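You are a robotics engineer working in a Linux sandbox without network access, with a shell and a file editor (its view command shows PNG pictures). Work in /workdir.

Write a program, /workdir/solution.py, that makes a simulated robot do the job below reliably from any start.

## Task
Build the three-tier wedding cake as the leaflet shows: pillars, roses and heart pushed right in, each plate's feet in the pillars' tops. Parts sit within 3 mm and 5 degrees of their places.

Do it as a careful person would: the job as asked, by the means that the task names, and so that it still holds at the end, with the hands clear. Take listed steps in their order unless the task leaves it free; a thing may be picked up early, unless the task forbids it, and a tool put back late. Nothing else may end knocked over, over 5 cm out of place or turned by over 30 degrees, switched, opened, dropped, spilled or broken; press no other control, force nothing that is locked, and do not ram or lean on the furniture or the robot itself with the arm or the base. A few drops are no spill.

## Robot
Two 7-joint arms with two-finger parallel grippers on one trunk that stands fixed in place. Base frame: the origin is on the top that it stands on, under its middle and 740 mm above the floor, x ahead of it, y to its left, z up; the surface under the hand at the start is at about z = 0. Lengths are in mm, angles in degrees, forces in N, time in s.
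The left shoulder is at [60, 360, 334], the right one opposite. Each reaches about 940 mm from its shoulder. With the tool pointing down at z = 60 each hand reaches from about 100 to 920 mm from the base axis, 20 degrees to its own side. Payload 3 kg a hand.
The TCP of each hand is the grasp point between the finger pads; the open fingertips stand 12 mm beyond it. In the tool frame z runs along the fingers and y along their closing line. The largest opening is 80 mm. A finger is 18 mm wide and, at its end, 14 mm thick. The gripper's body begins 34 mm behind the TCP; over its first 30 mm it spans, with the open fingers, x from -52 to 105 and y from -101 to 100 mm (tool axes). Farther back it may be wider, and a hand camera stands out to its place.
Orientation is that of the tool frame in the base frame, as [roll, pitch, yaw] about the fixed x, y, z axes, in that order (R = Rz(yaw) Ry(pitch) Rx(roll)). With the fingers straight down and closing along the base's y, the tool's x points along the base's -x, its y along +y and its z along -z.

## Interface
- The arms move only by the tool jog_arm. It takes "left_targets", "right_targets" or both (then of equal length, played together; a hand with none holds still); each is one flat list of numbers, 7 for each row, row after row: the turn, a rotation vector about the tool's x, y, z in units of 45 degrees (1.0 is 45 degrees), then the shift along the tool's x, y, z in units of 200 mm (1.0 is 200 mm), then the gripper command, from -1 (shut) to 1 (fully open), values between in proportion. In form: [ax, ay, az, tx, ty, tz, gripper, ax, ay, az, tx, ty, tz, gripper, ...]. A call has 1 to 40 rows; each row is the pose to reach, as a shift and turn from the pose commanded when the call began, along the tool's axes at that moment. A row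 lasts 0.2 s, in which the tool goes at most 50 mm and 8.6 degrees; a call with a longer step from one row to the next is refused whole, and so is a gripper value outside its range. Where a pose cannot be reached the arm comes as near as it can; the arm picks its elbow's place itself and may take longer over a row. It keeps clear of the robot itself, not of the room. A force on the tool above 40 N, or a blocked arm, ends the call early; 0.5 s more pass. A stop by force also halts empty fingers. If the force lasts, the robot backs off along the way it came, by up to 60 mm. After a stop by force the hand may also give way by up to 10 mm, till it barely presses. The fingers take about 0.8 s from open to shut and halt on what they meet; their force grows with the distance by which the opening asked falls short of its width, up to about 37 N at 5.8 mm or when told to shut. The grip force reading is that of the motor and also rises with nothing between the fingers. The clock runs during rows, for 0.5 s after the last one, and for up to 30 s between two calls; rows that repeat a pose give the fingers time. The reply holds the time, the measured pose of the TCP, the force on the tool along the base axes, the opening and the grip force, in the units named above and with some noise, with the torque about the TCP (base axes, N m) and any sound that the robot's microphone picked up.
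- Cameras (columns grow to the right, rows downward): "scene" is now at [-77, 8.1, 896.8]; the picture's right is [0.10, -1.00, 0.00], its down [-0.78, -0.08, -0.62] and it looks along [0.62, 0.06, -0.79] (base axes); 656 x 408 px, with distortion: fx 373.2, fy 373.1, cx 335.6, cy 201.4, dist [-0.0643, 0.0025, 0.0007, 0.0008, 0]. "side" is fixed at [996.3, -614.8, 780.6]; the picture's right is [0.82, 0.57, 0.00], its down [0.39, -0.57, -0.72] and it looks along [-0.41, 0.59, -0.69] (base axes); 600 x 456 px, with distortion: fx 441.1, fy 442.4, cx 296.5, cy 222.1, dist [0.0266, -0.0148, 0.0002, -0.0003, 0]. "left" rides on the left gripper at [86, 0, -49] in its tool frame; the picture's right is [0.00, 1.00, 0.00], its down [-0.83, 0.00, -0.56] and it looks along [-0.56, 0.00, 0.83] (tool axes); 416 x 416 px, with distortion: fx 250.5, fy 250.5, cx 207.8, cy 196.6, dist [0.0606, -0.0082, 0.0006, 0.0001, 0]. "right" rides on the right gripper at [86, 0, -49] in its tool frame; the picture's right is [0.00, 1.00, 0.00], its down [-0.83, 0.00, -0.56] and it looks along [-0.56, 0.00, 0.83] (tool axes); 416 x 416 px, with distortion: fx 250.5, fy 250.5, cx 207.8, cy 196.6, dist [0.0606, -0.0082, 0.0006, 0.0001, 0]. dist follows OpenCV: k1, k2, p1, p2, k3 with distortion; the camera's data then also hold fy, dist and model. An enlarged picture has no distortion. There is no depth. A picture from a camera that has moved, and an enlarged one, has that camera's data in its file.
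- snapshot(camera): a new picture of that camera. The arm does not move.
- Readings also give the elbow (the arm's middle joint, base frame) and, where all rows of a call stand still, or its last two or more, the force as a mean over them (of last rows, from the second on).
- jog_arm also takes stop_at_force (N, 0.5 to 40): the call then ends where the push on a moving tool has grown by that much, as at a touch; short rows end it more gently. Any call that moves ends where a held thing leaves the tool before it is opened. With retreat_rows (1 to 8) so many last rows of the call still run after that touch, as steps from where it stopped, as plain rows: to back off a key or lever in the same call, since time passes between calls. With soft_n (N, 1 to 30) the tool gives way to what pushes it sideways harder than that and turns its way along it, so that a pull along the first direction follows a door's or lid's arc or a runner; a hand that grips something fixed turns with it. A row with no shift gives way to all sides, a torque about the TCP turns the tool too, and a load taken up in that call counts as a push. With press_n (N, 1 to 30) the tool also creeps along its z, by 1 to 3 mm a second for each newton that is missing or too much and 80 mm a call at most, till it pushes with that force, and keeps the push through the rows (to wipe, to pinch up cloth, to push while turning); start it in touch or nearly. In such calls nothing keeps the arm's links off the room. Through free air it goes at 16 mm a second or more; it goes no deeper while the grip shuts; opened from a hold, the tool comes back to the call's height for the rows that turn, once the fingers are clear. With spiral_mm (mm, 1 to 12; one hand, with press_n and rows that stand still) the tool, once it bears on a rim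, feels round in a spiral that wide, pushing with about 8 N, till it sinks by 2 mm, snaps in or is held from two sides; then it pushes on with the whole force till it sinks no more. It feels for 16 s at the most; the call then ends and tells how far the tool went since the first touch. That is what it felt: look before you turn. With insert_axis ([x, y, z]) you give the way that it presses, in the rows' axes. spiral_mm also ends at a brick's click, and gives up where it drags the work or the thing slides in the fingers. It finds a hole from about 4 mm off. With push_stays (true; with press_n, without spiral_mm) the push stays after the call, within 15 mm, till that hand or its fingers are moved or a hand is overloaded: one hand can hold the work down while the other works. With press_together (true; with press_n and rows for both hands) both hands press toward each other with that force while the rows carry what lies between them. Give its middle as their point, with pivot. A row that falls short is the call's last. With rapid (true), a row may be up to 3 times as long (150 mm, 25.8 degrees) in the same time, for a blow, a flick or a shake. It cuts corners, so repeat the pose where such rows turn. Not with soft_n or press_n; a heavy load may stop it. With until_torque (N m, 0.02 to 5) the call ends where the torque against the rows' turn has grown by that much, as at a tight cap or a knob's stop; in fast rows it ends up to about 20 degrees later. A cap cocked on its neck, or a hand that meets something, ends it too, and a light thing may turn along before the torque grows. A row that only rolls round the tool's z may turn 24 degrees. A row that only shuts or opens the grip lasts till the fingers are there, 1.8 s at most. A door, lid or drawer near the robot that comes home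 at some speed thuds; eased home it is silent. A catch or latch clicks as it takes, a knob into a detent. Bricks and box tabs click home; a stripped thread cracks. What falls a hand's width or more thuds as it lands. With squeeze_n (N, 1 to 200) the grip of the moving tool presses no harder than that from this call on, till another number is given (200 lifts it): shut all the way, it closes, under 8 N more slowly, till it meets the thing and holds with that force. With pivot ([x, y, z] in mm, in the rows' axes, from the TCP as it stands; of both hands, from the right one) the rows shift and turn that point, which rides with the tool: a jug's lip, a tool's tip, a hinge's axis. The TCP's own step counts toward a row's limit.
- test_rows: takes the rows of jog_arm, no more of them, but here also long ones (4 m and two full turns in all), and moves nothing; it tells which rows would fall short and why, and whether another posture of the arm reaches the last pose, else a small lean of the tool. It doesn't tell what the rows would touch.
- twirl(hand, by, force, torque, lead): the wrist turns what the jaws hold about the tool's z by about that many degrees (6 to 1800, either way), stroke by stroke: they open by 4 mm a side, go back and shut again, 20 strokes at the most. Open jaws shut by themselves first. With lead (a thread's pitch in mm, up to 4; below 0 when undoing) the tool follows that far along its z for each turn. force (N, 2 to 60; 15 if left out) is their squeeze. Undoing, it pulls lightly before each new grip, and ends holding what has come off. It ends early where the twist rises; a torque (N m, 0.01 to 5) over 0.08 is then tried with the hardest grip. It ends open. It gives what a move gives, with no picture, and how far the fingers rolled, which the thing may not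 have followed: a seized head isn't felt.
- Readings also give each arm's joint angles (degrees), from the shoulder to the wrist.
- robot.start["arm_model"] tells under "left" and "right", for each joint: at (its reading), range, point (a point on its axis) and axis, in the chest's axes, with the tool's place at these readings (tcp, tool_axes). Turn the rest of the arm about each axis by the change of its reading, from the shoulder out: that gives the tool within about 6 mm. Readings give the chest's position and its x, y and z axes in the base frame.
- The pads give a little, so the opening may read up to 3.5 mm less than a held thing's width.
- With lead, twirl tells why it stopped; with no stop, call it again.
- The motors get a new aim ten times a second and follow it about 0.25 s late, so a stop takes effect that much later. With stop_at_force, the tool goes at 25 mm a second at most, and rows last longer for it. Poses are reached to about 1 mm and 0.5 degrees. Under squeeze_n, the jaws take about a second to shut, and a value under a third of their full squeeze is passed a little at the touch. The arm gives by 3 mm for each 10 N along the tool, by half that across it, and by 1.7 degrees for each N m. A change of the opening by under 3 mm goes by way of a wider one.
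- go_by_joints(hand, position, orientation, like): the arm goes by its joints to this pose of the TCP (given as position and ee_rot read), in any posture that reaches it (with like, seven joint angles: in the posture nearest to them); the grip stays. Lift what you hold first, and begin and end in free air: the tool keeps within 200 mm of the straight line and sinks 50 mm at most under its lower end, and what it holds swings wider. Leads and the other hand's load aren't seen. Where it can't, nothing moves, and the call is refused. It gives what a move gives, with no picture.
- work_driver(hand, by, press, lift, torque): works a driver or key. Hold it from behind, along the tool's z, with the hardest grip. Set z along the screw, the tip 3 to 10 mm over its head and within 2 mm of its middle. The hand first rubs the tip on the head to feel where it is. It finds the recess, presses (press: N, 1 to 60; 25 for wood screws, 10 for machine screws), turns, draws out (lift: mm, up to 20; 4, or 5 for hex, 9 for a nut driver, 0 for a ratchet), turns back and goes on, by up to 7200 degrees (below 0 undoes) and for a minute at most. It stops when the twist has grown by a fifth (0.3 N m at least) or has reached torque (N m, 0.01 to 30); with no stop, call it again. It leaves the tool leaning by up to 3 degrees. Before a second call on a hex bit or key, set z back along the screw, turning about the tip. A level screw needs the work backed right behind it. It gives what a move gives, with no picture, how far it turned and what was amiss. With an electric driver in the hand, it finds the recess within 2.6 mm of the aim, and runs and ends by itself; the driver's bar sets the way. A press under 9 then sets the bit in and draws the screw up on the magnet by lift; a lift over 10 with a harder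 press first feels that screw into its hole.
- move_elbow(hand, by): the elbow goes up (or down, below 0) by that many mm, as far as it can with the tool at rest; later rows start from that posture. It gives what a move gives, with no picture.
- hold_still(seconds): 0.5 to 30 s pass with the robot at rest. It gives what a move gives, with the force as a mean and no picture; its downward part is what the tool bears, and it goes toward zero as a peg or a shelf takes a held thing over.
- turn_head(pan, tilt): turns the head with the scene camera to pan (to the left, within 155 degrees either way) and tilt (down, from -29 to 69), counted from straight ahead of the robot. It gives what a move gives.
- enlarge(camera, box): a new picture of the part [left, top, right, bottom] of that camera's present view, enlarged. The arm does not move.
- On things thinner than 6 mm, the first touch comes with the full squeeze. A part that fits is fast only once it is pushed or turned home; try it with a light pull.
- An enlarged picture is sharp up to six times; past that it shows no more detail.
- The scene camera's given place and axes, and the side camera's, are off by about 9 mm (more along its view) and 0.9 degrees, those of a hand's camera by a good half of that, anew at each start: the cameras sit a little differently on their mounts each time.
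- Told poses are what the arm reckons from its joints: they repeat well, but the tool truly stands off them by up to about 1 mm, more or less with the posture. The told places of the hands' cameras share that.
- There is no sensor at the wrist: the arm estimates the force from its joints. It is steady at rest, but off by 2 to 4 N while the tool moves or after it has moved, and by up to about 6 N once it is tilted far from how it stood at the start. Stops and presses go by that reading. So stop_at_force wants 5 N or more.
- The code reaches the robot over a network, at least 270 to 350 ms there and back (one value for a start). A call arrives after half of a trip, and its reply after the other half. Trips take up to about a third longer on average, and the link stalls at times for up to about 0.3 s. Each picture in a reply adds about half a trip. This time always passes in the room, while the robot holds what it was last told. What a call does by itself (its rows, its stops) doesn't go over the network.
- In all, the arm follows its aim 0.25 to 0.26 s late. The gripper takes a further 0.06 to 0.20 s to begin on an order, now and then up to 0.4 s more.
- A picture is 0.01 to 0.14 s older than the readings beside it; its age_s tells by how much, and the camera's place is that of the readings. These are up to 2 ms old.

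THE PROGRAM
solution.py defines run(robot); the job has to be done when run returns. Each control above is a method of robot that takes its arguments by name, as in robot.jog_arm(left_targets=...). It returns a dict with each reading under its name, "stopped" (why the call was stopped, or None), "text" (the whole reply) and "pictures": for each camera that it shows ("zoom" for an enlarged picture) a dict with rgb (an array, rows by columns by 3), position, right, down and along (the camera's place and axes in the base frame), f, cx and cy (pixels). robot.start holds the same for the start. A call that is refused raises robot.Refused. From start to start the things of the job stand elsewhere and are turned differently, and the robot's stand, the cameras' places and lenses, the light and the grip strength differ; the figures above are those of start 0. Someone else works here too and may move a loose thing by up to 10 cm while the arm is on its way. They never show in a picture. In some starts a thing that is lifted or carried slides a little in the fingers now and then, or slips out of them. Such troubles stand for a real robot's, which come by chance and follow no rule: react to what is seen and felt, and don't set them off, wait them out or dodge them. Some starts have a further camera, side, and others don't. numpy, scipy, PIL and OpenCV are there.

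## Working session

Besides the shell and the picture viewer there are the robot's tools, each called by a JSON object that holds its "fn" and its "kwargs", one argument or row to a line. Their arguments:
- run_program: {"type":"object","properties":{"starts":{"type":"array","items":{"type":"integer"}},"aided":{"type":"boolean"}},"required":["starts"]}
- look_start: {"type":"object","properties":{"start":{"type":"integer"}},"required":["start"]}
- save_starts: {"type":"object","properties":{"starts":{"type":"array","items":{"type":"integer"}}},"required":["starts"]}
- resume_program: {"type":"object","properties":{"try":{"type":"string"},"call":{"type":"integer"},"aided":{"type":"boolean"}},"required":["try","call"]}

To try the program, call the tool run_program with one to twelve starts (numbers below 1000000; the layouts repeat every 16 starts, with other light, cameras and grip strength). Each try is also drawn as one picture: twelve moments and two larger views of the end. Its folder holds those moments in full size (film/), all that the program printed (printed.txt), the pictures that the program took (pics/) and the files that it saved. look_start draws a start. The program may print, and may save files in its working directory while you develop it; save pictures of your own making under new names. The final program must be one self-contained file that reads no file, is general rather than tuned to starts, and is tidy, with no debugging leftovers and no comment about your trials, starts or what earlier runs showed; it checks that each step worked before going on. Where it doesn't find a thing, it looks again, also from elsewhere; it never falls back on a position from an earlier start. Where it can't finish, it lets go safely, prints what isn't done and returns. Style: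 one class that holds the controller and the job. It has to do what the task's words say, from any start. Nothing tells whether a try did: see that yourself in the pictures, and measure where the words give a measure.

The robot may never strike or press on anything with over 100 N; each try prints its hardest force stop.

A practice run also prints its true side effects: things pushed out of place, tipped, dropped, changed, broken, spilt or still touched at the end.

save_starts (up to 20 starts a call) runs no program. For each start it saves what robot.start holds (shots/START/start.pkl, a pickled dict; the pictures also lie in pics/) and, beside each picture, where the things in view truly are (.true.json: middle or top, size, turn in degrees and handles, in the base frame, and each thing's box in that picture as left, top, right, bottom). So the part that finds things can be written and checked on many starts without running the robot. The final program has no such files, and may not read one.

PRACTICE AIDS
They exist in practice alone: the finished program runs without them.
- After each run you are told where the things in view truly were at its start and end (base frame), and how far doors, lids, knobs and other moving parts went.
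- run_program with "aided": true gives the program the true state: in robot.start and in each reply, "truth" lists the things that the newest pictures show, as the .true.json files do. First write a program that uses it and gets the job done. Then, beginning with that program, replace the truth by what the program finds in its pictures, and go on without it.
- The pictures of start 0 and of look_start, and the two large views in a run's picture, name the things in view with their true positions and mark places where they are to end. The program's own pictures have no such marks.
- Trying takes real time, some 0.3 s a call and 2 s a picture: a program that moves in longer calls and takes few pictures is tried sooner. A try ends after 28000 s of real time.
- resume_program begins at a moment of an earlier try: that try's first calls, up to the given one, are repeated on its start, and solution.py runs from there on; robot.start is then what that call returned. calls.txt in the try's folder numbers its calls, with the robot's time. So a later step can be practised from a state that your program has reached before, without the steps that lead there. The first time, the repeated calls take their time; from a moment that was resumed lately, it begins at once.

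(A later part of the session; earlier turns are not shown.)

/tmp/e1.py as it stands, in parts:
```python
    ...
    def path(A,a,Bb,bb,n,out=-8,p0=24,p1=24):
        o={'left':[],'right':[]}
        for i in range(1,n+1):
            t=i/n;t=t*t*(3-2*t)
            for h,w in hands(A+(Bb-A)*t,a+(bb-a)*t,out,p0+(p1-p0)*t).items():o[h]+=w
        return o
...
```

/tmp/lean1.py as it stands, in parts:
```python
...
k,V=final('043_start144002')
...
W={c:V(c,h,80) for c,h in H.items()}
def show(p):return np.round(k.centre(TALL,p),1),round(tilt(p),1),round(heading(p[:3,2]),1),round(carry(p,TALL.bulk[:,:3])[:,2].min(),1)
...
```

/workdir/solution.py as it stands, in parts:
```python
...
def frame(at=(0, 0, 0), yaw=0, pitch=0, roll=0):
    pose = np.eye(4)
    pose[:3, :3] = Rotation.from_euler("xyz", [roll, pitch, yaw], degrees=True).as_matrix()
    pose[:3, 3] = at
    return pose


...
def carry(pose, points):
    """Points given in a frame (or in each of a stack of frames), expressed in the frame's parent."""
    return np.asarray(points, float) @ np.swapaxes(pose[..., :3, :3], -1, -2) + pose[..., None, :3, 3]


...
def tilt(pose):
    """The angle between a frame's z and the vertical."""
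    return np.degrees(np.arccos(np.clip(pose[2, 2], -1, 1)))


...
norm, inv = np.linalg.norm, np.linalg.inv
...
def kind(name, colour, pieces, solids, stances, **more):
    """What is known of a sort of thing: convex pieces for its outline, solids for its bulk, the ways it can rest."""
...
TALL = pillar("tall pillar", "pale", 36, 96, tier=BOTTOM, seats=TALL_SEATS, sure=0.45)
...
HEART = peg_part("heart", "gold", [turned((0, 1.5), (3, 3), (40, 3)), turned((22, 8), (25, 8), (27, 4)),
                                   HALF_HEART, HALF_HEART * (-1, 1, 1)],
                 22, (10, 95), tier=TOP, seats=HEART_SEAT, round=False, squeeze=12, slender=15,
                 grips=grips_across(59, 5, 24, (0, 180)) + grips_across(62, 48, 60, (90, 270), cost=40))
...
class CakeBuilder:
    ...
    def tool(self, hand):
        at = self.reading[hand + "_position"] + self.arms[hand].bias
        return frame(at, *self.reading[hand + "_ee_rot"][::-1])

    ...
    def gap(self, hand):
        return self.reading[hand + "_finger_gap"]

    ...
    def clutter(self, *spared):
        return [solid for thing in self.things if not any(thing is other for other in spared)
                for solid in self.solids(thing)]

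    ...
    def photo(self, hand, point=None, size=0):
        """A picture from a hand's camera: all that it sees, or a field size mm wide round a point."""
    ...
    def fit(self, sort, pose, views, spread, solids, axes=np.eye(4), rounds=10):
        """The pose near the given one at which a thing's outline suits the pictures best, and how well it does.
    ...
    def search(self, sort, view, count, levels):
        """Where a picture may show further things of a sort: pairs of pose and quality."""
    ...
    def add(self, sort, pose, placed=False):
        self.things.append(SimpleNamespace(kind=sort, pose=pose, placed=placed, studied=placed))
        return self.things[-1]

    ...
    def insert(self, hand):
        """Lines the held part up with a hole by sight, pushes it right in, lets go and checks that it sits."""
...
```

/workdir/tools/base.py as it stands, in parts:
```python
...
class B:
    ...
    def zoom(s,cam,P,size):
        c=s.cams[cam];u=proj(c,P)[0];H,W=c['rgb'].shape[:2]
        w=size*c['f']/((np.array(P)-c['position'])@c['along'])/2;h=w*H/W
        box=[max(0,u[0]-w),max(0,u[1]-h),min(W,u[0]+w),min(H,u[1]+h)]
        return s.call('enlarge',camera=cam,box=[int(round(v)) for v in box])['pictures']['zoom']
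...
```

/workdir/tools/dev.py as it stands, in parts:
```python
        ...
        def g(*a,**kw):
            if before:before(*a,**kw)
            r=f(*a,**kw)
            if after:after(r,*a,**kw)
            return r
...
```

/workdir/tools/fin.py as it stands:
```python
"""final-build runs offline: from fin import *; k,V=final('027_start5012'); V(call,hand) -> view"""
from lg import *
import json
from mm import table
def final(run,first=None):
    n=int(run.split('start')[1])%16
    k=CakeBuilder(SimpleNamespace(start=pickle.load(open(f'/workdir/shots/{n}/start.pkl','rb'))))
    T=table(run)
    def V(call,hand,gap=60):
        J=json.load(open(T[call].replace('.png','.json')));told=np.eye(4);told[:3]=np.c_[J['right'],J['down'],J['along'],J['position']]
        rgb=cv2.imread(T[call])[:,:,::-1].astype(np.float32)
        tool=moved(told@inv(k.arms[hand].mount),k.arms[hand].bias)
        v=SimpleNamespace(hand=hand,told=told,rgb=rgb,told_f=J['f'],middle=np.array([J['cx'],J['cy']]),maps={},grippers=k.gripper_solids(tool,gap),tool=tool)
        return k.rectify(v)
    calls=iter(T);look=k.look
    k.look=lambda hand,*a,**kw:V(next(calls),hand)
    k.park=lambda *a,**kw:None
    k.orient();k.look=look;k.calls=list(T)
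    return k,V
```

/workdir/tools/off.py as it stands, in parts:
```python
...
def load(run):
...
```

View /tmp/m.png

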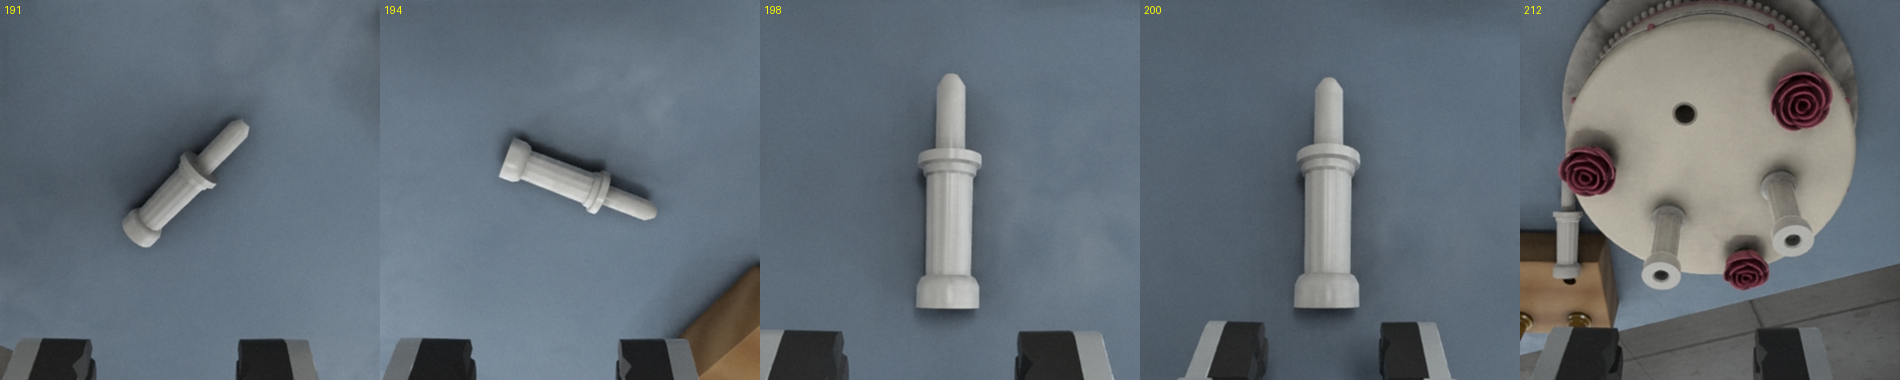

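```bash
cd /workdir && cat build.sh; cat tools/mkresume.py; cat tools/dev.py | head -80; sed -n 588,660p solution.py; cat > /tmp/g1.py <<'E'
import sys;sys.path.insert(0,'/tmp')
from lean1 import *
for c in (198,200):
    v=V(c,'right',33);print(c,np.round(v.tool[:3,3],1),'z',np.round(v.tool[:3,2],2),'y',np.round(v.tool[:3,1],2),'tilt',180-tilt(v.tool))
vs=[V(c,'right',33) for c in (191,194,198,200)]
hits=k.search(TALL,vs[0],1,(0,));p=max(hits,key=lambda h:h[1])[0]
p,m=k.fit(TALL,p,vs,(4,4,2,4,4,8),k.clutter(),rounds=14);print(show(p),m)
t=vs[-1].tool@frame((0,0,45))
print(np.round(inv(p)@t,2)); print(np.round(inv(t)@p,2))
E
PYTHONPATH=$PYTHONPATH:tools python3 /tmp/g1.py
```

```text
#!/bin/bash
cd /workdir
if [ "$1" = dev ]; then cat src/[a-y]_*.py tools/dev.py $2 > solution.py; else cat src/[a-z]_*.py > solution.py; fi
python3 -m py_compile solution.py && wc -l solution.py
"""mkresume.py RUN VIEW -> /tmp/resume.py (state at that picture, hands empty); then ./build.sh dev "/tmp/resume.py exp.py" and resume at the printed call"""
import sys,pickle,base64,numpy as np
L=pickle.load(open(f'/workdir/runs/{sys.argv[1]}/log.pkl','rb'));v=L['views'][int(sys.argv[2])]
for a in L['arms'].values():a.camera=dict(a.camera,rgb=np.zeros((416,1),np.uint8))
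ov=[L['views'][i] for i in getattr(v,'over',[])[:3] if i>=0]
S=dict(arms=L['arms'],things=v.things,aims=getattr(v,'aims',None),overviews=ov,fixtures=getattr(v,'fixtures',[]))
open('/tmp/resume.py','w').write('RESUME=%r\n'%base64.b64encode(pickle.dumps(S)).decode());print('call',v.call,v.stack,[(n,p) for n,_,p in v.things if p][-1:])


# ---- development logging only
import pickle,time,traceback,sys,resource,base64,copy
np.set_printoptions(suppress=True,linewidth=220,precision=2)
def run(robot):
    if 'RESUME' in globals():
        S=pickle.loads(base64.b64decode(RESUME));CakeBuilder.describe_arm=lambda s,h:S['arms'][h]
    k=CakeBuilder(robot)
    if 'RESUME' in globals():
        for nm,p,pl in S['things']:k.add([s for s in KINDS if s.name==nm][0],p,pl).studied=True
        for h,a in k.arms.items():a.aim=S['aims'][h] if S['aims'] else k.tool(h);a.gap=min(80,round(k.gap(h)));a.load=None
        for v in S['overviews']:v.rgb=cv2.imdecode(v.rgb,1).astype(np.float32);v.maps={}
        k.overviews=dict(enumerate(S['overviews']));k.fixtures=S['fixtures'];k.orient=lambda:None
    log=dict(views=[],fits=[],events=[]);t0=time.time();out=open('trace.txt','w')
    def say(*a):
        out.write('%.0f/%.0f #%d '%(k.reading['time_s'],time.time()-t0,n[0])+' '.join('%.2f'%x if isinstance(x,(float,np.floating)) else str(x) for x in a)+'\n');out.flush()
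    n=[0];last=[None];k.say=say
    def P(p):return '%s t%.1f y%.1f'%(p[:3,3].round(1),tilt(p),heading(p[:3,0]) if tilt(p)<45 or tilt(p)>135 else heading(p[:3,2]))
    def wrapm(name,after=None,before=None):
        f=getattr(k,name)
        def g(*a,**kw):
            if before:before(*a,**kw)
            r=f(*a,**kw)
            if after:after(r,*a,**kw)
            return r
        setattr(k,name,g)
    def idx(v):return getattr(v,'n',-1)
    def dump():
        for v in log['views']:k.rectify(v)
        arms={h:SimpleNamespace(**{**vars(a),'load':None}) for h,a in k.arms.items()}
        pickle.dump(dict(log,arms=arms,things=[(t.kind.name,t.pose,t.placed) for t in k.things]),open('log.pkl','wb'))
    def a_call(r,c,**kw):
        n[0]+=1
        if c=='enlarge':
            last[0]=r.get('truth');return
        if c=='hold_still':return
        if c=='test_rows':say('  test_rows',{a:b for a,b in r.items() if a!='pictures'});return
        for h in HANDS:
            if h+'_targets' in kw or kw.get('hand')==h:
                say('  .',c[:3],h[0],len(kw.get(h+'_targets',[]))//7,P(k.tool(h)),'lag',np.array(apart(k.tool(h),k.arms[h].aim)),'F',np.array(r[h+'_wrist_force']).round(1),'gap',r[h+'_finger_gap'],r[h+'_finger_force'],('STOP '+r['stopped'][:200]) if r['stopped'] else '')
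        if 'sound' in r['text'].lower():say('   SOUND',[l for l in r['text'].split('\n') if 'sound' in l.lower()])
    wrapm('call',a_call)
    def a_photo(v,*a,**kw):
        v.stack=[f.name for f in traceback.extract_stack() if f.name not in('g','a_photo','run','<listcomp>')][-4:];v.tools={h:k.tool(h) for h in HANDS};v.things=[(t.kind.name,t.pose.copy(),t.placed) for t in k.things];v.call=n[0];v.truth=k.truth=last[0];v.n=len(log['views']);v.aims={h:a.aim for h,a in k.arms.items()};v.fixtures=list(k.fixtures);v.over=[idx(w) for w in k.overviews.values()];w=copy.copy(v);w.maps={};w.rgb=cv2.imencode('.png',v.rgb.astype(np.uint8))[1];log['views'].append(w);v.n%25==0 and dump();say('  photo',len(log['views'])-1,v.hand,v.stack[-3:])
    wrapm('photo',a_photo)
    def a_fit(r,sort,pose,views,spread,*a,**kw):
        who=[f.name for f in traceback.extract_stack() if f.name not in('g','a_fit','<listcomp>')][-1]
        if who=='search':return
        log['fits'].append(dict(who=who,sort=sort.name,start=pose,pose=r[0],q=r[1],views=[idx(v) for v in views],spread=spread,vp=[v.pose.copy() for v in views]))
        if who!='take_stock' or len(log['views'])-1==idx(views[0]) and views[0].f>260:say(' fit',len(log['fits'])-1,who,sort.name,log['fits'][-1]['views'],'q',r[1],P(r[0]),'d',(r[0]-pose)[:3,3].round(1),'a%.1f'%apart(r[0],pose)[1])
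    wrapm('fit',a_fit)
    wrapm('add',lambda r,*a,**kw:say('ADD',r.kind.name,P(r.pose),'placed' if r.placed else ''))
    wrapm('hole_offset',lambda r,v,*a:say(' offset',v.hand,r))
    wrapm('measure',lambda r,t,v:say(' measure',v.hand,None if r is None else P(t.pose@r[0])))
    wrapm('find_cake',lambda r:say('CAKE',P(k.having(BOTTOM)[0].pose)))
    wrapm('drag',before=lambda p,w:say('DRAG',P(p.pose),w))
    wrapm('stroke',lambda r,*a:say(' stroke',r and (r[0],P(r[1].path[2]),round(r[1].room))))
    wrapm('best_cradle',lambda r,t,*a:say('CRADLE',r and [(o.lean,o.spin,int(wrap(o.side+heading(t.pose[:3,0]))),round(o.room)) for o in r.values()]))
    wrapm('sag',lambda r,h,p:say(' sag',h,'/'.join('%.1f'%x for x in r),[(t['centre'],t['tilt']) for t in k.truth or [] if 'middle' in t['name']]))
    wrapm('feet_show',lambda r,*a:say(' feet',float(r)))
    wrapm('locate',lambda r,t,*a:say(' located',P(t.pose)))
    wrapm('calibrate',lambda r,h,t:say('CAL',h,P(r),k.arms[h].skew[:3,3],k.arms[h].focus))
    wrapm('take',before=lambda h,t,o:say('TAKE',h,t.kind.name,P(t.pose),getattr(o.grip,'family',''),'slope',o.slope,'room',o.room))
    wrapm('post_lookout',lambda r,*a:say(' eyes',r),lambda h,w,*a:say('WORK',h,P(w.path[1]),'room',w.room))
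    wrapm('set_down',before=lambda h:say('SET DOWN',h))
    wrapm('park',before=lambda h,**kw:say(' park',h))
    wrapm('recover',before=lambda:say('RECOVER'))
    init=Setback.__init__
    Setback.__init__=lambda s,*a:(init(s,*a),say('SETBACK',*a))[0]
    try:
        DEV(k) if 'DEV' in globals() else k.build()
    except Exception:
        traceback.print_exc(file=sys.stdout)
    finally:
        dump();say('END','MB',resource.getrusage(resource.RUSAGE_SELF).ru_maxrss//1024,'cpu',time.process_time())

    # ---------------------------------------------------------------- pictures

    def photo(self, hand, point=None, size=0):
        """A picture from a hand's camera: all that it sees, or a field size mm wide round a point."""
        arm = self.arms[hand]
        width = arm.camera["rgb"].shape[0]
        corner, side = np.zeros(2), width
        if point is not None:
            x, y, depth = carry(inv(self.tool(hand) @ arm.mount @ arm.skew), [point])[0]
            side = np.clip(size * arm.camera["f"] / depth, width / 6, width)
            middle = np.array([x, y]) * arm.camera["f"] / depth + [arm.camera["cx"], arm.camera["cy"]]
            corner = np.clip(middle - side / 2, 0, width - side)
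        picture = self.call("enlarge", camera=hand, box=[int(v) for v in (*corner, *corner + side)])["pictures"]["zoom"]
        told = np.eye(4)
        told[:3] = np.c_[picture["right"], picture["down"], picture["along"], picture["position"]]
        view = SimpleNamespace(hand=hand, told=told, rgb=picture["rgb"].astype(np.float32), told_f=picture["f"],
                               middle=np.array([picture["cx"], picture["cy"]]), maps={}, grippers=[
                solid for side in HANDS
                for solid in self.gripper_solids(self.tool(side), self.gap(side))])
        return self.rectify(view)

    def rectify(self, view):
        """Gives a picture its camera's pose and focal length as far as they are calibrated."""
        arm = self.arms[view.hand]
        view.pose, view.f = moved(view.told @ arm.skew, arm.bias), view.told_f * arm.focus
        return view

    @staticmethod
    def project(view, points):
        local = carry(inv(view.pose), points)
        return local[..., :2] / np.maximum(local[..., 2:], 1) * view.f + view.middle

    @staticmethod
    def unproject(view, pixels, z):
        """Where the rays through these pixels meet the level z."""
        rays = np.c_[(pixels - view.middle) / view.f, np.ones(len(pixels))] @ view.pose[:3, :3].T
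        return view.pose[:3, 3] + rays * ((z - view.pose[2, 3]) / np.minimum(rays[:, 2:], -1e-3))

    @staticmethod
    def sample(image, pixels, outside=0):
        flat = pixels.reshape(-1, pixels.shape[-2], 2).astype(np.float32)
        values = cv2.remap(image, flat, None, cv2.INTER_LINEAR, borderValue=(outside,) * 4)
        return values.reshape(pixels.shape[:-1] + image.shape[2:])

    def viewpoints(self, hand, point, slants, ranges, solids, yaws=range(0, 360, 30), near=25):
        """Options for looking at a point, slanted from the vertical by so much, with nothing in the line of sight.

        After a setback their costs are shuffled a little, so that the next look comes from elsewhere.
        """
        arm, options = self.arms[hand], []
        for (i, slant), (j, reach), yaw in product(enumerate(slants), enumerate(ranges), yaws):
            lens = frame(point, yaw + 90, 0, 180 - slant) @ frame((0, 0, -reach))
            sight = np.linspace(point, lens[:3, 3], int(reach / 10))[int(near / 10):-3]
            if self.clearance(np.c_[sight, np.linspace(0, 4, len(sight))], solids, enough=1) > 0:
                pose = lens @ inv(arm.mount @ arm.skew)
                cost = 12 * (i + j) + self.effort(hand, pose) + self.random.uniform(0, 20 * min(self.setbacks, 4))
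                options.append(SimpleNamespace(path=[pose], yaw=yaw, cost=cost))
        return options

    def look(self, hand, point, size, slants=(34, 20, 48), ranges=(230, 290), at=None, **more):
        """Brings a hand's camera to bear on a point (of the thing at) and takes a picture."""
        options = self.viewpoints(hand, point, slants, ranges, self.obstacles(at), **more)
        option = next(self.plan(hand, options, self.obstacles(), spare=25), None)
        if option is None:
            raise Setback(f"the {hand} camera cannot look at {np.round(point)}")
        self.go(hand, option)
        return self.photo(hand, point, size)

    def look_twice(self, point, size, at):
        """Two pictures whose lines of sight cross at a point, one from each hand if both can get there."""
        (near, far), aspects = self.nearer_first(point), (point, size, (34, 45, 25), (260, 330), at)
        try:
[615.16  50.1   88.  ] 179.89099492955197 [array([ 0.53, -0.57,  0.56]), array([-0.53,  0.57,  0.01])]
198 [ 571.7 -469.9  120.9] z [ 0.15  0.76 -0.63] y [ 0.98 -0.2  -0.  ] tilt 50.99035982044117
200 [ 572.  -468.8   47.1] z [ 0.16  0.76 -0.63] y [ 0.98 -0.21  0.  ] tilt 50.73963232372549
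(array([ 585.5, -408.6,   13.3]), np.float64(92.6), np.float64(-101.7), np.float64(0.2)) 0.9108880566498676
[[-0.01  1.    0.01  0.44]
 [ 0.74  0.02 -0.67  6.28]
 [-0.67  0.   -0.74 78.66]
 [ 0.    0.    0.    1.  ]]
[[-0.01  0.74 -0.67 47.81]
 [ 1.    0.02  0.   -0.92]
 [ 0.02 -0.67 -0.74 62.76]
 [ 0.    0.    0.    1.  ]]
```

```bash
cd /workdir && cat > /tmp/mk144.py <<'E'
import sys;sys.path.insert(0,'/tmp')
from lean1 import *
import base64
k.add(HEART,frame((739,471,22),102+0))
for a in k.arms.values():a.camera=dict(a.camera,rgb=np.zeros((416,1),np.uint8))
ov=[]
for c in (220,224):
    v=W[c];v.maps={};v.rgb=cv2.imencode('.png',v.rgb.astype(np.uint8))[1];ov.append(v)
S=dict(arms=k.arms,things=[(t.kind.name,t.pose,t.placed) for t in k.things],aims=None,overviews=ov,fixtures=k.fixtures)
open('/tmp/resume.py','w').write('RESUME=%r\n'%base64.b64encode(pickle.dumps(S)).decode())
E
PYTHONPATH=$PYTHONPATH:tools python3 /tmp/mk144.py
cat > /tmp/x.py <<'E'
def DEV(k):
    h='right';arm=k.arms[h];arm.gap=0
    t=k.tool(h)
    grip=min([g for g in TALL.grips if g.family==(42,8,17.5) or g.family==(-42,8,17.5)],key=lambda g:np.abs(g.tool[:3,:3]-np.array([[-0.01,1,0.01],[0.74,0.02,-0.67],[-0.67,0,-0.74]])).sum())
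    arm.load=SimpleNamespace(kind=TALL,grasp=inv(grip.tool),grip=grip,origin=None,failures=0)
    print('gap',k.gap(h),k.reading['right_finger_force'],t[:3,3])
    def snap():k.photo(h,carry(k.tool(h)@arm.load.grasp,[TALL.middle])[0],150)
    snap()
    jog=k.jog
    def piecewise(paths,**kw):
        if h in paths and arm.load is not None and len(paths[h])>6:
            P=list(paths[h])
            for i in range(0,len(P),6):
                ok=jog({h:P[i:i+6]},**kw)
                print(i,len(P),ok,k.tool(h)[:3,3].round(),k.tool(h)[:3,2].round(2),'tip',(k.tool(h)@arm.load.grasp)[:3,3].round(),k.gap(h),k.reading['right_finger_force']);snap()
                if not ok:return False
            return True
        return jog(paths,**kw)
    k.jog=piecewise
    k.insert(h)
E
./build.sh dev "/tmp/resume.py /tmp/x.py"
```

```text
[615.16  50.1   88.  ] 179.89099492955197 [array([ 0.53, -0.57,  0.56]), array([-0.53,  0.57,  0.01])]
1873 solution.py
```

{"fn": "resume_program", "kwargs": {
  "try": "043_start144002",
  "call": 206,
  "aided": true
}}

```text
start 144002: the program ran to its end; ended at 399 s after 9 calls; force stops 0; side effects: none; picture: runs/044_start144002/film.png
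truly, at the start (base frame, mm): middle cake tier middle [496.0, 309.0, 62.0], turned 96.0 degrees; top cake tier middle [524.0, -166.0, 57.0], turned 97.0 degrees; heart topper middle [739.0, 471.0, 60.0], turned 102.0 degrees; tall white pillar middle [750.0, -355.0, 13.0], turned 62.0 degrees; short gold pillar middle [721.0, -272.0, 53.0], turned 69.0 degrees; sugar rose middle [779.0, 283.0, 47.0], turned 102.0 degrees; tall white pillar middle [687.0, -192.0, 56.0], turned 69.0 degrees; short gold pillar middle [743.0, -213.0, 53.0], turned 69.0 degrees; sugar rose middle [766.0, 345.0, 47.0], turned 102.0 degrees; tall white pillar middle [709.0, -133.0, 56.0], turned 69.0 degrees; short gold pillar middle [765.0, -155.0, 53.0], turned 69.0 degrees; sugar rose middle [752.0, 408.0, 47.0], turned 102.0 degrees; pillar block middle [715.0, -203.0, 22.0], turned 69.0 degrees; narrow wooden riser middle [524.0, -166.0, 18.0], turned 97.0 degrees; bottom cake tier middle [615.0, 50.0, 44.0], turned 90.0 degrees; wedding cake leaflet middle [340.0, -152.0, 133.0], turned 92.0 degrees
truly, at the end (base frame, mm): middle cake tier middle [496.0, 309.0, 62.0], turned 96.0 degrees; top cake tier middle [524.0, -166.0, 57.0], turned 97.0 degrees; heart topper middle [739.0, 471.0, 60.0], turned 102.0 degrees; tall white pillar middle [481.0, -267.0, 13.0], turned 142.0 degrees; short gold pillar middle [721.0, -272.0, 53.0], turned 69.0 degrees; sugar rose middle [575.0, -18.0, 91.0], turned 72.0 degrees; tall white pillar middle [639.0, 92.0, 100.0], turned 99.0 degrees; short gold pillar middle [743.0, -213.0, 53.0], turned 69.0 degrees; sugar rose middle [575.0, 119.0, 91.0], turned 72.0 degrees; tall white pillar middle [639.0, 9.0, 100.0], turned 84.0 degrees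; short gold pillar middle [765.0, -155.0, 53.0], turned 69.0 degrees; sugar rose middle [694.0, 50.0, 91.0], turned 87.0 degrees; pillar block middle [715.0, -203.0, 22.0], turned 69.0 degrees; narrow wooden riser middle [524.0, -166.0, 18.0], turned 97.0 degrees; bottom cake tier middle [615.0, 50.0, 44.0], turned 90.0 degrees; wedding cake leaflet middle [340.0, -152.0, 133.0], turned 92.0 degrees
gap 21.4 9.4 [ 579.57 -435.43   80.61]
0 37 True [ 573. -402.  217.] [-0.07  0.55 -0.83] tip [ 568. -327.  192.] 21.4 9.5
6 37 True [ 584. -366.  196.] [-0.17  0.22 -0.96] tip [ 560. -307.  149.] 21.4 9.9
12 37 False [ 596. -343.  194.] [-0.14  0.07 -0.99] tip [ 566. -294.  138.] 0.0 26.9
Traceback (most recent call last):
  File "solution.py", line 1848, in run
    DEV(k) if 'DEV' in globals() else k.build()
    ~~~^^^
  File "solution.py", line 1873, in DEV
    k.insert(h)
    ~~~~~~~~^^^
  File "solution.py", line 1395, in insert
    eyes, offsets = self.post_lookout(hand, work, hole, tier, (62, 52, 70)), {}
                    ~~~~~~~~~~~~~~~~~^^^^^^^^^^^^^^^^^^^^^^^^^^^^^^^^^^^^^^
  File "solution.py", line 1800, in g
    r=f(*a,**kw)
  File "solution.py", line 1356, in post_lookout
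    self.go(hand, work)
    ~~~~~~~^^^^^^^^^^^^
  File "solution.py", line 587, in go
    self.travel(hand, option.path[0], option.way[0])
    ~~~~~~~~~~~^^^^^^^^^^^^^^^^^^^^^^^^^^^^^^^^^^^^^
  File "solution.py", line 558, in travel
    raise Setback(f"the {hand} hand did not get across: {self.stopped}")
<run_path>.Setback: the right hand did not get across: stopped in row 5 (right hand): the held thing left the tool; the commanded pose is now the measured one
```

```bash
cd /workdir && python3 - <<'E'
import glob
from PIL import Image
f=sorted(glob.glob('/workdir/runs/044_start144002/pics/*zoom.png'))[-4:]
print(f)
M=Image.new('RGB',(416*len(f),416))
for i,p in enumerate(f):M.paste(Image.open(p).convert('RGB').resize((416,416)),(416*i,0))
M.save('/tmp/m.png')
E
grep -h "TAKE.*pillar" -A14 runs/0{15,16,21,23,24,26,30,31,32,39}_*/trace.txt 2>/dev/null | grep -v photo | awk '/TAKE/{t=$0} / gap /{n++; g=$0} /--/{print t; print "     ", g}' | cut -c1-210 | head -10
```

```text
['/workdir/runs/044_start144002/pics/244_zoom.png', '/workdir/runs/044_start144002/pics/247_zoom.png', '/workdir/runs/044_start144002/pics/249_zoom.png', '/workdir/runs/044_start144002/pics/252_zoom.png']
220/308 #117 TAKE right tall pillar [ 678.2 -251.6    8. ] t0.0 y0.0 (0, 3.6, 17.5) slope 0.00 room 10
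      246/342 #128   . jog r 3 [639.2  90.1 189.9] t179.9 y-105.2 lag [0.66 0.15] F [0.3 1.  1.6] gap 18.10 11.00 
259/364 #138 TAKE right tall pillar [ 662.7 -190.7    8. ] t0.0 y0.0 (0, 3.6, 17.5) slope 0.00 room 10
      280/391 #148   . jog r 8 [639.    8.  189.7] t180.0 y-120.2 lag [0.62 0.05] F [ 0.4 -0.1 -0.6] gap 18.10 10.80 
292/418 #158 TAKE right tall pillar [ 693.4 -312.8    8. ] t0.0 y0.0 (0, 3.6, 17.5) slope 0.00 room 10
      320/460 #169   . jog r 3 [567.5  49.1 189.7] t179.8 y-105.2 lag [0.22 0.23] F [0.9 0.1 0.2] gap 17.60 11.40 
421/612 #214 TAKE right short pillar [ 751.7 -298.    16. ] t0.0 y0.0 (0, 3.6, 17.5) slope 0.00 room 10
      449/648 #225   . jog r 15 [632.1  75.9 286. ] t179.9 y-105.6 lag [0.56 0.19] F [ 1.   0.3 -0.2] gap 18.10 10.90 
461/674 #235 TAKE right short pillar [ 736.3 -236.8   16. ] t0.0 y0.0 (0, 3.6, 17.5) slope 0.00 room 10
      487/711 #246   . jog r 14 [632.1  20.8 285.7] t179.7 y-120.4 lag [0.45 0.32] F [-0.5 -0.7 -0.2] gap 18.10 11.20 
```

View /tmp/m.png

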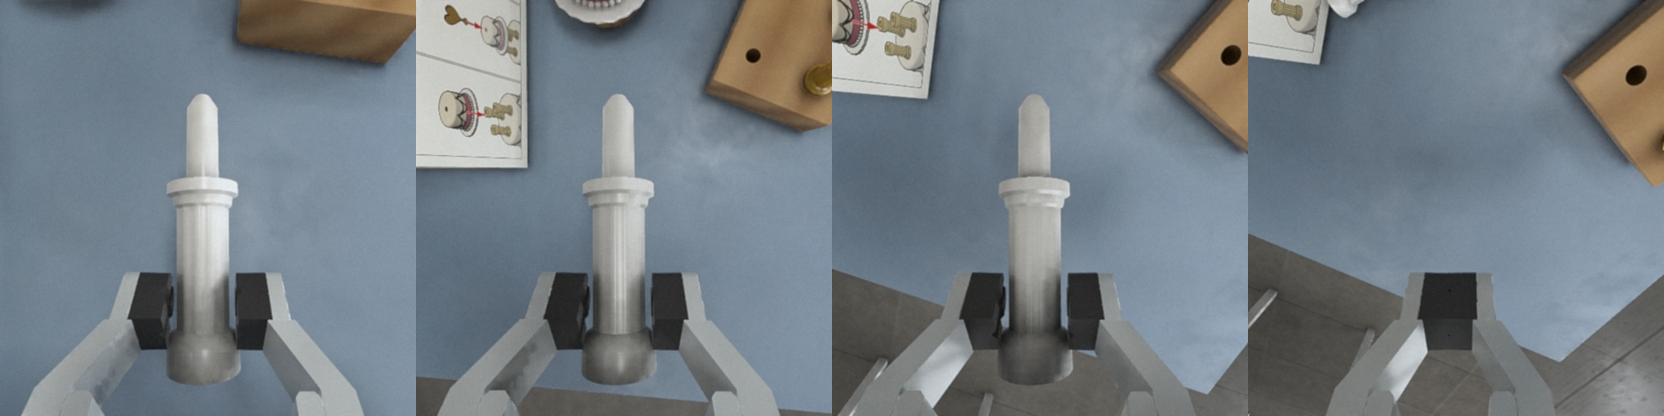

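```bash
cd /workdir && python3 - <<'E'
import glob,re
for f in sorted(glob.glob('runs/*/trace.txt')):
    L=open(f).read().split('\n')
    for i,l in enumerate(L):
        m=re.search(r'TAKE (\w+) (\w+ pillar) \[(.*?)\] t([\d.]+) \S+ (\(.*?\)|None) slope ([\d.]+)',l)
        if not m or (m.group(5).startswith('(0, 3.6') and float(m.group(4))<1):continue
        gaps=[];ev=''
        for l2 in L[i+1:i+80]:
            if 'TAKE' in l2:break
            g=re.search(r'\. \w+ %s .* gap ([\d.]+) ([\d.]+)'%m.group(1)[0],l2)
            if g and float(g.group(2))>5:gaps.append(g.group(1))
            if 'SETBACK' in l2:ev+=l2.split('SETBACK')[1][:60]
            if ' ADD ' in l2 and m.group(2) in l2:break
        print(f.split('/')[1],m.group(2)[:5],'t',m.group(4),m.group(5),'slope',m.group(6),'gap',gaps[:1],gaps[-1:],ev)
E
```

```text
016_start0 tall  t 90.8 None slope 15.02 gap ['59.50'] ['59.50'] 
016_start0 tall  t 92.3 (62, 8, 17.5) slope 30.27 gap ['17.70'] ['17.40'] 
016_start0 short t 0.0 (-15, 3.6, 17.5) slope 15.00 gap ['17.90'] ['17.90'] 
019_start14 tall  t 2.6 (0, 3.6, 17.5) slope 2.65 gap ['18.20'] ['18.20'] 
019_start14 tall  t 91.6 None slope 1.57 gap ['59.40'] ['59.40'] 
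019_start14 tall  t 91.3 (62, 3.6, 17.5) slope 29.30 gap [] []  there is no room to take the tall pillar this way
019_start14 tall  t 91.2 (62, 8, 17.5) slope 29.18 gap ['17.50'] ['17.50']  the cake's holes were not seen the cake's holes were not seen the cake's holes were not seen the cake's holes were not seen
019_start14 tall  t 90.9 (62, 8, 17.5) slope 28.95 gap ['17.50'] ['17.50']  the cake's holes were not seen the cake's holes were not seen the cake's holes were not seen the cake's holes were not seen the cake's holes were not seen
019_start8 short t 0.0 (-15, 3.6, 17.5) slope 15.00 gap ['18.20'] ['18.20'] 
021_start104 short t 91.8 None slope 5.32 gap ['44.60'] ['44.60'] 
021_start104 short t 0.0 (np.int64(-15), 3.6, 17.5) slope 15.00 gap ['18.00'] ['18.00'] 
021_start104 short t 90.8 (75, 3.6, 17.5) slope 15.81 gap ['17.30'] ['17.30'] 
021_start110 short t 66.4 (90, 8, 17.5) slope 23.57 gap ['17.40'] ['17.40'] 
021_start110 tall  t 3.1 (0, 3.6, 17.5) slope 3.06 gap ['0.00'] ['0.00']  the fingers missed the tall pillar
021_start110 tall  t 92.7 None slope 2.73 gap ['59.50'] ['59.50'] 
021_start110 tall  t 91.2 (62, 8, 17.5) slope 29.25 gap ['17.40'] ['17.40'] 
021_start110 tall  t 92.1 None slope 17.08 gap ['10.90'] ['10.90'] 
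021_start110 tall  t 91.9 (np.int64(-42), 8, 17.5) slope 49.91 gap [] []  there is no room to take the tall pillar this way
021_start110 tall  t 93.4 (np.int64(-52), 8, 17.5) slope 41.36 gap ['17.70'] ['17.70'] 
021_start114 tall  t 91.0 (np.int64(-90), 3.6, 17.5) slope 1.00 gap ['17.40'] ['17.40'] 
021_start114 tall  t 92.5 (np.int64(-42), 8, 17.5) slope 50.49 gap ['21.60'] ['21.60'] 
021_start122 tall  t 91.4 None slope 20.05 gap ['59.50'] ['59.50']  the right hand met something on its way
021_start122 tall  t 91.0 None slope 35.01 gap ['59.50'] ['59.50'] 
021_start122 tall  t 90.6 (62, 3.6, 17.5) slope 28.63 gap [] []  there is no room to take the tall pillar this way
021_start122 tall  t 90.4 (62, 8, 17.5) slope 28.38 gap ['17.50'] ['17.50'] 
021_start122 short t 0.0 (np.int64(-15), 3.6, 17.5) slope 15.00 gap ['18.00'] ['18.00'] 
023_start212 tall  t 90.7 None slope 10.03 gap ['59.50'] ['59.50']  the right hand met something on its way
023_start212 tall  t 91.9 None slope 13.07 gap ['11.10'] ['11.10'] 
023_start212 tall  t 92.5 (62, 8, 17.5) slope 30.51 gap ['17.70'] ['17.50'] 
023_start212 short t 0.0 (np.int64(-15), 3.6, 17.5) slope 15.00 gap ['17.70'] ['17.70'] 
024_start212 tall  t 90.7 None slope 10.03 gap ['59.50'] ['59.50'] 
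024_start212 tall  t 91.7 None slope 15.10 gap ['59.70'] ['59.70'] 
024_start212 tall  t 92.2 None slope 15.15 gap ['59.50'] ['59.50'] 
024_start212 tall  t 92.0 None slope 15.13 gap ['59.80'] ['59.70'] 
024_start212 tall  t 91.8 None slope 15.11 gap ['59.50'] ['59.50'] 
024_start212 tall  t 92.2 None slope 15.15 gap ['59.70'] ['59.70'] 
024_start212 tall  t 92.2 None slope 15.16 gap ['59.30'] ['59.30'] 
026_start304 tall  t 90.8 None slope 5.06 gap ['59.60'] ['59.60'] 
026_start304 tall  t 90.5 (np.int64(-62), 3.6, 17.5) slope 28.52 gap ['17.40'] ['17.40'] 
026_start304 short t 0.0 (np.int64(-15), 3.6, 17.5) slope 15.00 gap ['17.80'] ['17.80'] 
026_start309 short t 0.0 (np.int64(-15), 3.6, 17.5) slope 15.00 gap ['18.10'] ['18.10'] 
026_start314 tall  t 91.5 None slope 20.06 gap ['59.70'] ['59.70'] 
026_start314 tall  t 91.3 (62, 8, 17.5) slope 29.34 gap ['17.50'] ['17.50'] 
026_start314 short t 0.0 (np.int64(-15), 3.6, 17.5) slope 15.00 gap ['18.10'] ['18.10'] 
026_start318 short t 66.0 (90, 8, 17.5) slope 24.01 gap ['17.50'] ['17.50'] 
026_start318 tall  t 2.8 (0, 3.6, 17.5) slope 2.80 gap ['18.00'] ['18.00'] 
026_start318 tall  t 91.8 None slope 1.80 gap ['59.50'] ['59.50'] 
026_start318 tall  t 91.9 (62, 8, 17.5) slope 29.90 gap ['17.50'] ['17.50'] 
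026_start318 short t 92.5 (75, 3.6, 17.5) slope 17.55 gap ['17.50'] ['17.50'] 
026_start318 short t 91.9 (75, 3.6, 17.5) slope 16.88 gap ['17.50'] ['17.50'] 
026_start319 short t 89.9 (75, 3.6, 17.5) slope 14.86 gap ['17.40'] ['17.40'] 
028_start1008 tall  t 90.9 None slope 5.07 gap ['59.40'] ['59.40'] 
028_start1008 tall  t 92.5 (62, 8, 17.5) slope 30.48 gap ['17.20'] ['17.20']  the tall pillar does not sit in its place
028_start1008 short t 0.0 (np.int64(-15), 3.6, 17.5) slope 15.00 gap ['17.80'] ['17.80'] 
028_start409 tall  t 0.0 (np.int64(-30), 3.6, 17.5) slope 30.00 gap ['17.70'] ['17.70'] 
028_start409 short t 0.0 (np.int64(-15), 3.6, 17.5) slope 15.00 gap ['18.10'] ['18.10'] 
028_start5012 tall  t 90.9 None slope 10.04 gap ['59.50'] ['59.50'] 
028_start5012 tall  t 91.8 (62, 3.6, 17.5) slope 29.75 gap [] []  there is no room to take the tall pillar this way
028_start5012 tall  t 90.9 (62, 8, 17.5) slope 28.88 gap ['17.30'] ['17.30']  the tall pillar does not sit in its place
028_start5012 short t 0.0 (np.int64(-15), 3.6, 17.5) slope 15.00 gap ['18.20'] ['18.20'] 
030_start525 tall  t 91.3 None slope 16.27 gap ['11.00'] ['11.00'] 
030_start525 tall  t 92.8 (62, 8, 17.5) slope 30.83 gap ['17.60'] ['17.40'] 
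031_start523 tall  t 92.3 None slope 2.30 gap ['11.00'] ['11.00'] 
031_start523 tall  t 92.2 (62, 8, 17.5) slope 30.24 gap ['17.40'] ['17.40'] 
039_start9038 short t 66.2 (90, 8, 17.5) slope 23.79 gap ['17.40'] ['17.40'] 
039_start9038 tall  t 2.8 (0, 3.6, 17.5) slope 2.84 gap ['18.00'] ['18.00'] 
039_start9038 tall  t 91.7 None slope 1.71 gap ['59.50'] ['59.50'] 
039_start9038 tall  t 92.4 (62, 8, 17.5) slope 30.39 gap ['17.40'] ['17.40'] 
039_start9038 short t 92.6 (75, 3.6, 17.5) slope 17.55 gap ['17.40'] ['17.40'] 
039_start9038 short t 92.6 (75, 3.6, 17.5) slope 17.61 gap ['17.50'] ['17.50'] 
039_start9060 tall  t 91.1 None slope 10.06 gap ['59.50'] ['59.50'] 
039_start9060 tall  t 92.0 (62, 8, 17.5) slope 29.95 gap ['17.40'] ['17.40'] 
039_start9060 short t 0.0 (np.int64(-15), 3.6, 17.5) slope 15.00 gap ['17.70'] ['17.70'] 
```

```bash
cd /workdir && for r in 021_start122 023_start212; do echo == $r; grep -B14 -A3 -m1 "met something" runs/$r/trace.txt | cut -c1-230; done; for r in 027_start5012 033_start7012 034_start8008; do echo == $r; cat runs/$r/printed.txt; done; echo; grep -A16 -m1 "TAKE right tall pillar.*None" runs/028_start5012/trace.txt | cut -c1-200;  grep -A16 -m1 "TAKE right tall pillar.*None" runs/039_start9060/trace.txt | cut -c1-200
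```

```text
== 021_start122
354/496 #180 TAKE right tall pillar [ 652.5 -139.9   15.1] t91.4 y-161.5 None slope 20.05 room 9.90
362/502 #181   . jog r 28 [ 581.6 -140.7  239.6] t159.8 y-72.1 lag [0.61 0.11] F [0.1 1.2 1.2] gap 71.00 0.00 
364/503 #182   . jog r 4 [ 581.2 -140.2  148.9] t159.8 y-72.2 lag [0.41 0.18] F [-0.3 -0.2  2. ] gap 71.00 0.00 
364/505 #183   photo 76 right ['fetch', 'shift', 'take']
364/505 #183  fit 76 refit tall pillar [76] q 0.90 [ 652.5 -139.8   16.3] t92.8 y-161.6 d [-0.   0.   1.3] a2.4
366/507 #184   . jog r 3 [ 579.8 -140.3   73.9] t160.1 y-72.4 lag [0.83 0.24] F [-0.8  0.6  2.6] gap 71.00 0.00 
366/508 #185   photo 77 right ['fetch', 'shift', 'take']
366/508 #185  fit 77 refit tall pillar [76, 77] q 0.90 [ 652.7 -139.8   15.5] t92.4 y-161.6 d [ 0.2 -0.  -0.8] a2.7
368/509 #186   . jog r 2 [ 584.8 -148.4   49.4] t159.8 y-72.7 lag [0.55 0.11] F [-0.9 -1.4  2.4] gap 71.00 0.00 
370/511 #187   . jog r 6 [ 588.  -155.1   31.4] t159.8 y-72.7 lag [0.51 0.38] F [ 1.  -0.2  2.5] gap 71.00 0.10 
372/515 #188   . jog r 4 [ 587.9 -155.    31.5] t159.8 y-72.3 lag [0.37 0.17] F [ 0.2 -0.7  1.8] gap 59.50 11.10 
376/521 #189   . jog r 3 [ 587.3 -154.9   92. ] t159.8 y-72.3 lag [0.61 0.17] F [-0.4 -0.2  0.4] gap 59.50 10.80 
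376/521 #189 SET DOWN right
379/525 #190   . jog r 13 [ 605.  -246.9  161.3] t167.3 y-50.7 lag [206.87  40.71] F [-0.7 -0.6  1.6] gap 30.80 0.00 STOP stopped in row 7 (right hand): the held thing left the tool; the commanded pose is now the measured one
379/525 #190 SETBACK the right hand met something on its way
379/525 #190 RECOVER
380/527 #191   . jog r 1 [ 605.1 -243.6  161.4] t167.3 y-50.5 lag [3.3 0.2] F [0.7 0.2 1.5] gap 70.50 0.10 
382/528 #192   . jog r 2 [ 605.1 -243.6  161.4] t167.3 y-50.5 lag [3.3 0.2] F [ 0.3 -0.3  1.6] gap 70.50 0.00 
== 023_start212
303/486 #164 ADD tall pillar [638.6  58.8  52. ] t0.0 y14.8 placed
303/487 #164 TAKE right tall pillar [ 690.  -289.3   14.9] t90.7 y0.7 None slope 10.03 room 8.70
310/492 #165   . jog r 15 [ 756.7 -277.4  152.6] t170.1 y-89.0 lag [0.22 0.29] F [2.1 0.8 0.1] gap 70.60 0.00 
310/494 #166   photo 74 right ['fetch', 'shift', 'take']
310/494 #166  fit 66 refit tall pillar [74] q 0.96 [ 690.4 -289.3   14.9] t90.7 y0.8 d [ 0.4 -0.   0. ] a0.0
312/496 #167   . jog r 3 [ 757.1 -276.8   76.8] t170.1 y-89.0 lag [0.78 0.35] F [ 0.9 -0.9  0.2] gap 70.60 0.10 
312/498 #168   photo 75 right ['fetch', 'shift', 'take']
312/498 #168  fit 67 refit tall pillar [74, 75] q 0.95 [ 690.4 -289.5   14.9] t91.3 y0.9 d [ 0.  -0.2 -0. ] a1.1
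314/499 #169   . jog r 2 [ 757.2 -281.7   52.5] t170.0 y-89.4 lag [0.49 0.38] F [ 0.7 -0.7  0.3] gap 70.60 0.10 
316/502 #170   . jog r 7 [ 756.7 -285.    32.5] t169.5 y-88.9 lag [0.52 0.28] F [ 1.4 -0.4  1.1] gap 70.60 0.10 
318/505 #171   . jog r 4 [ 756.7 -285.    32.6] t169.5 y-88.9 lag [0.43 0.28] F [ 1.4 -0.2  1. ] gap 59.50 11.20 
322/510 #172   . jog r 3 [ 756.4 -284.8   94.1] t169.5 y-88.9 lag [0.45 0.28] F [ 0.1  0.1 -3. ] gap 59.50 11.50 
322/510 #172 SET DOWN right
324/516 #173   . jog r 27 [ 755.2 -289.1  172.2] t169.9 y-91.2 lag [175.39 101.71] F [ 0.7 -0.9  0.3] gap 43.00 0.20 STOP stopped in row 4 (right hand): the held thing left the tool; the commanded pose is now the measured one
326/517 #174 SETBACK the right hand met something on its way
326/517 #174 RECOVER
328/518 #175   . jog r 1 [ 755.3 -288.8  171.7] t170.1 y-91.1 lag [0.14 0.  ] F [ 0.7 -0.5  0.5] gap 71.40 0.00 
329/520 #176   . jog r 2 [ 755.3 -288.8  171.7] t170.1 y-91.1 lag [0.14 0.  ] F [ 0.7 -0.6  0.7] gap 71.40 0.10 
== 027_start5012
Setback: the tall pillar did not come up in the fingers
Setback: the tall pillar does not sit in its place
Setback: the tall pillar is no longer where it was
Setback: no tall pillar was found
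Setback: no tall pillar was found
Setback: no tall pillar was found
Setback: the tall pillar is no longer where it was
Setback: no tall pillar was found
Setback: no tall pillar was found
Setback: the tall pillar is no longer where it was
Giving up: the tall pillar is no longer where it was
Not done: tall pillar, middle tier, short pillar, top tier, heart
== 033_start7012
Setback: the right hand was stopped on its way
The cake is built.
== 034_start8008
Setback: the short pillar did not come up in the fingers
The cake is built.

363/627 #184 TAKE right tall pillar [ 689.6 -289.6   14.7] t90.9 y0.8 None slope 10.04 room 8.74
371/636 #185   . jog r 22 [ 756.6 -278.2  190.4] t170.0 y-89.2 lag [0.64 0.29] F [ 0.4  0.  -0.5] gap 70.70 0.00 
372/638 #186   . jog r 2 [ 756.4 -277.8  151.2] t170.0 y-89.2 lag [0.58 0.29] F [ 2.1 -0.2  0.5] gap 70.70 0.00 
372/639 #187   photo 75 right ['fetch', 'shift', 'take']
372/640 #187  fit 61 refit tall pillar [75] q 0.82 [ 689.7 -289.6   14.7] t90.9 y0.7 d [0.1 0.  0. ] a0.1
374/641 #188   . jog r 3 [ 756.4 -278.    74.9] t170.1 y-88.7 lag [0.33 0.32] F [ 1.3 -0.3  0.5] gap 70.70 0.10 
374/643 #189   photo 76 right ['fetch', 'shift', 'take']
374/643 #189  fit 62 refit tall pillar [75, 76] q 0.77 [ 689.6 -289.7   14.6] t91.7 y1.1 d [-0.1 -0.1 -0.1] a1.6
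376/645 #190   . jog r 2 [ 756.6 -282.1   50.3] t170.0 y-88.7 lag [0.5  0.38] F [ 1.3 -0.2  0. ] gap 70.70 0.10 
378/648 #191   . jog r 7 [ 756.2 -285.7   30. ] t169.8 y-88.6 lag [0.81 0.33] F [0.2 0.4 0. ] gap 70.70 0.10 
381/652 #192   . jog r 4 [ 756.2 -285.6   30. ] t169.8 y-88.6 lag [0.71 0.33] F [ 0.3  0.4 -0.3] gap 59.50 11.70 
385/659 #193   . jog r 3 [ 755.8 -285.    91.2] t169.8 y-88.6 lag [0.45 0.35] F [ 0.3 -0.6 -0.5] gap 59.50 11.20 
385/659 #193 SET DOWN right
391/675 #194   . jog r 25 [ 614.3 -393.7  190.3] t174.9 y168.1 lag [0.44 0.21] F [ 1.4 -0.4 -1.1] gap 59.50 11.50 
393/679 #195   . jog r 3 [ 614.4 -393.3  112. ] t174.9 y168.1 lag [0.28 0.21] F [ 0.5 -0.8  0.2] gap 59.50 11.60 
394/682 #196   . jog r 3 [ 614.  -393.9   51.9] t174.9 y168.1 lag [0.61 0.26] F [0.7 0.3 0. ] gap 59.50 11.30 
397/687 #197   . jog r 8 [ 614.3 -392.8   32.4] t175.1 y167.6 lag [0.87 0.32] F [-0.5  0.   2.2] gap 59.50 11.30 
317/403 #171 TAKE right tall pillar [ 689.9 -289.2   14.5] t91.1 y0.7 None slope 10.06 room 8.50
323/407 #172   . jog r 14 [ 756.2 -277.7  190.1] t170.1 y-89.1 lag [0.72 0.15] F [-0.4  0.1  1.4] gap 70.70 0.10 
324/408 #173   . jog r 2 [ 756.3 -277.1  149.8] t169.9 y-89.0 lag [0.78 0.06] F [-1.6 -0.9  1.7] gap 70.70 0.10 
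324/409 #174   photo 73 right ['fetch', 'shift', 'take']
324/410 #174  fit 66 refit tall pillar [73] q 0.92 [ 689.3 -289.4   14.5] t91.1 y0.6 d [-0.5 -0.2  0. ] a0.1
326/411 #175   . jog r 3 [ 757.  -278.4   75.6] t170.0 y-89.0 lag [0.37 0.29] F [-2.4 -0.4  0. ] gap 70.70 0.10 
326/412 #176   photo 74 right ['fetch', 'shift', 'take']
326/412 #176  fit 67 refit tall pillar [73, 74] q 0.88 [ 689.4 -289.6   14.8] t91.6 y0.8 d [ 0.1 -0.2  0.3] a0.8
328/413 #177   . jog r 2 [ 756.1 -281.6   50.7] t169.8 y-89.4 lag [0.29 0.34] F [-0.2 -0.4  1.3] gap 70.70 0.10 
330/416 #178   . jog r 7 [ 755.9 -286.5   30.6] t170.2 y-88.9 lag [0.87 0.32] F [ 0.4 -1.   0.6] gap 70.70 0.00 
333/418 #179   . jog r 4 [ 756.  -286.5   30.7] t170.2 y-88.9 lag [0.9  0.32] F [-0.5  0.1  0.8] gap 59.50 12.20 
336/422 #180   . jog r 3 [ 756.2 -286.2   91.8] t170.2 y-88.9 lag [0.72 0.32] F [-1.3 -0.1  0.7] gap 59.50 11.50 
336/422 #180 SET DOWN right
343/433 #181   . jog r 27 [ 584.4 -393.6  190.3] t174.8 y167.9 lag [0.39 0.14] F [-1.2  0.8 -1.4] gap 59.50 11.60 
345/435 #182   . jog r 3 [ 584.2 -393.4  112.1] t174.9 y168.0 lag [0.35 0.14] F [-0.2 -2.2  0.8] gap 59.50 11.70 
346/437 #183   . jog r 3 [ 584.2 -393.9   51.4] t174.9 y168.0 lag [0.6  0.14] F [-0.9 -0.8  1.3] gap 59.50 11.40 
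349/440 #184   . jog r 8 [ 584.4 -392.9   32. ] t174.8 y168.0 lag [0.14 0.29] F [ 0.  -0.1  1.6] gap 59.50 12.00 STOP stopped in row 8 (right hand): the force on the tool changed by as much as was ask
```

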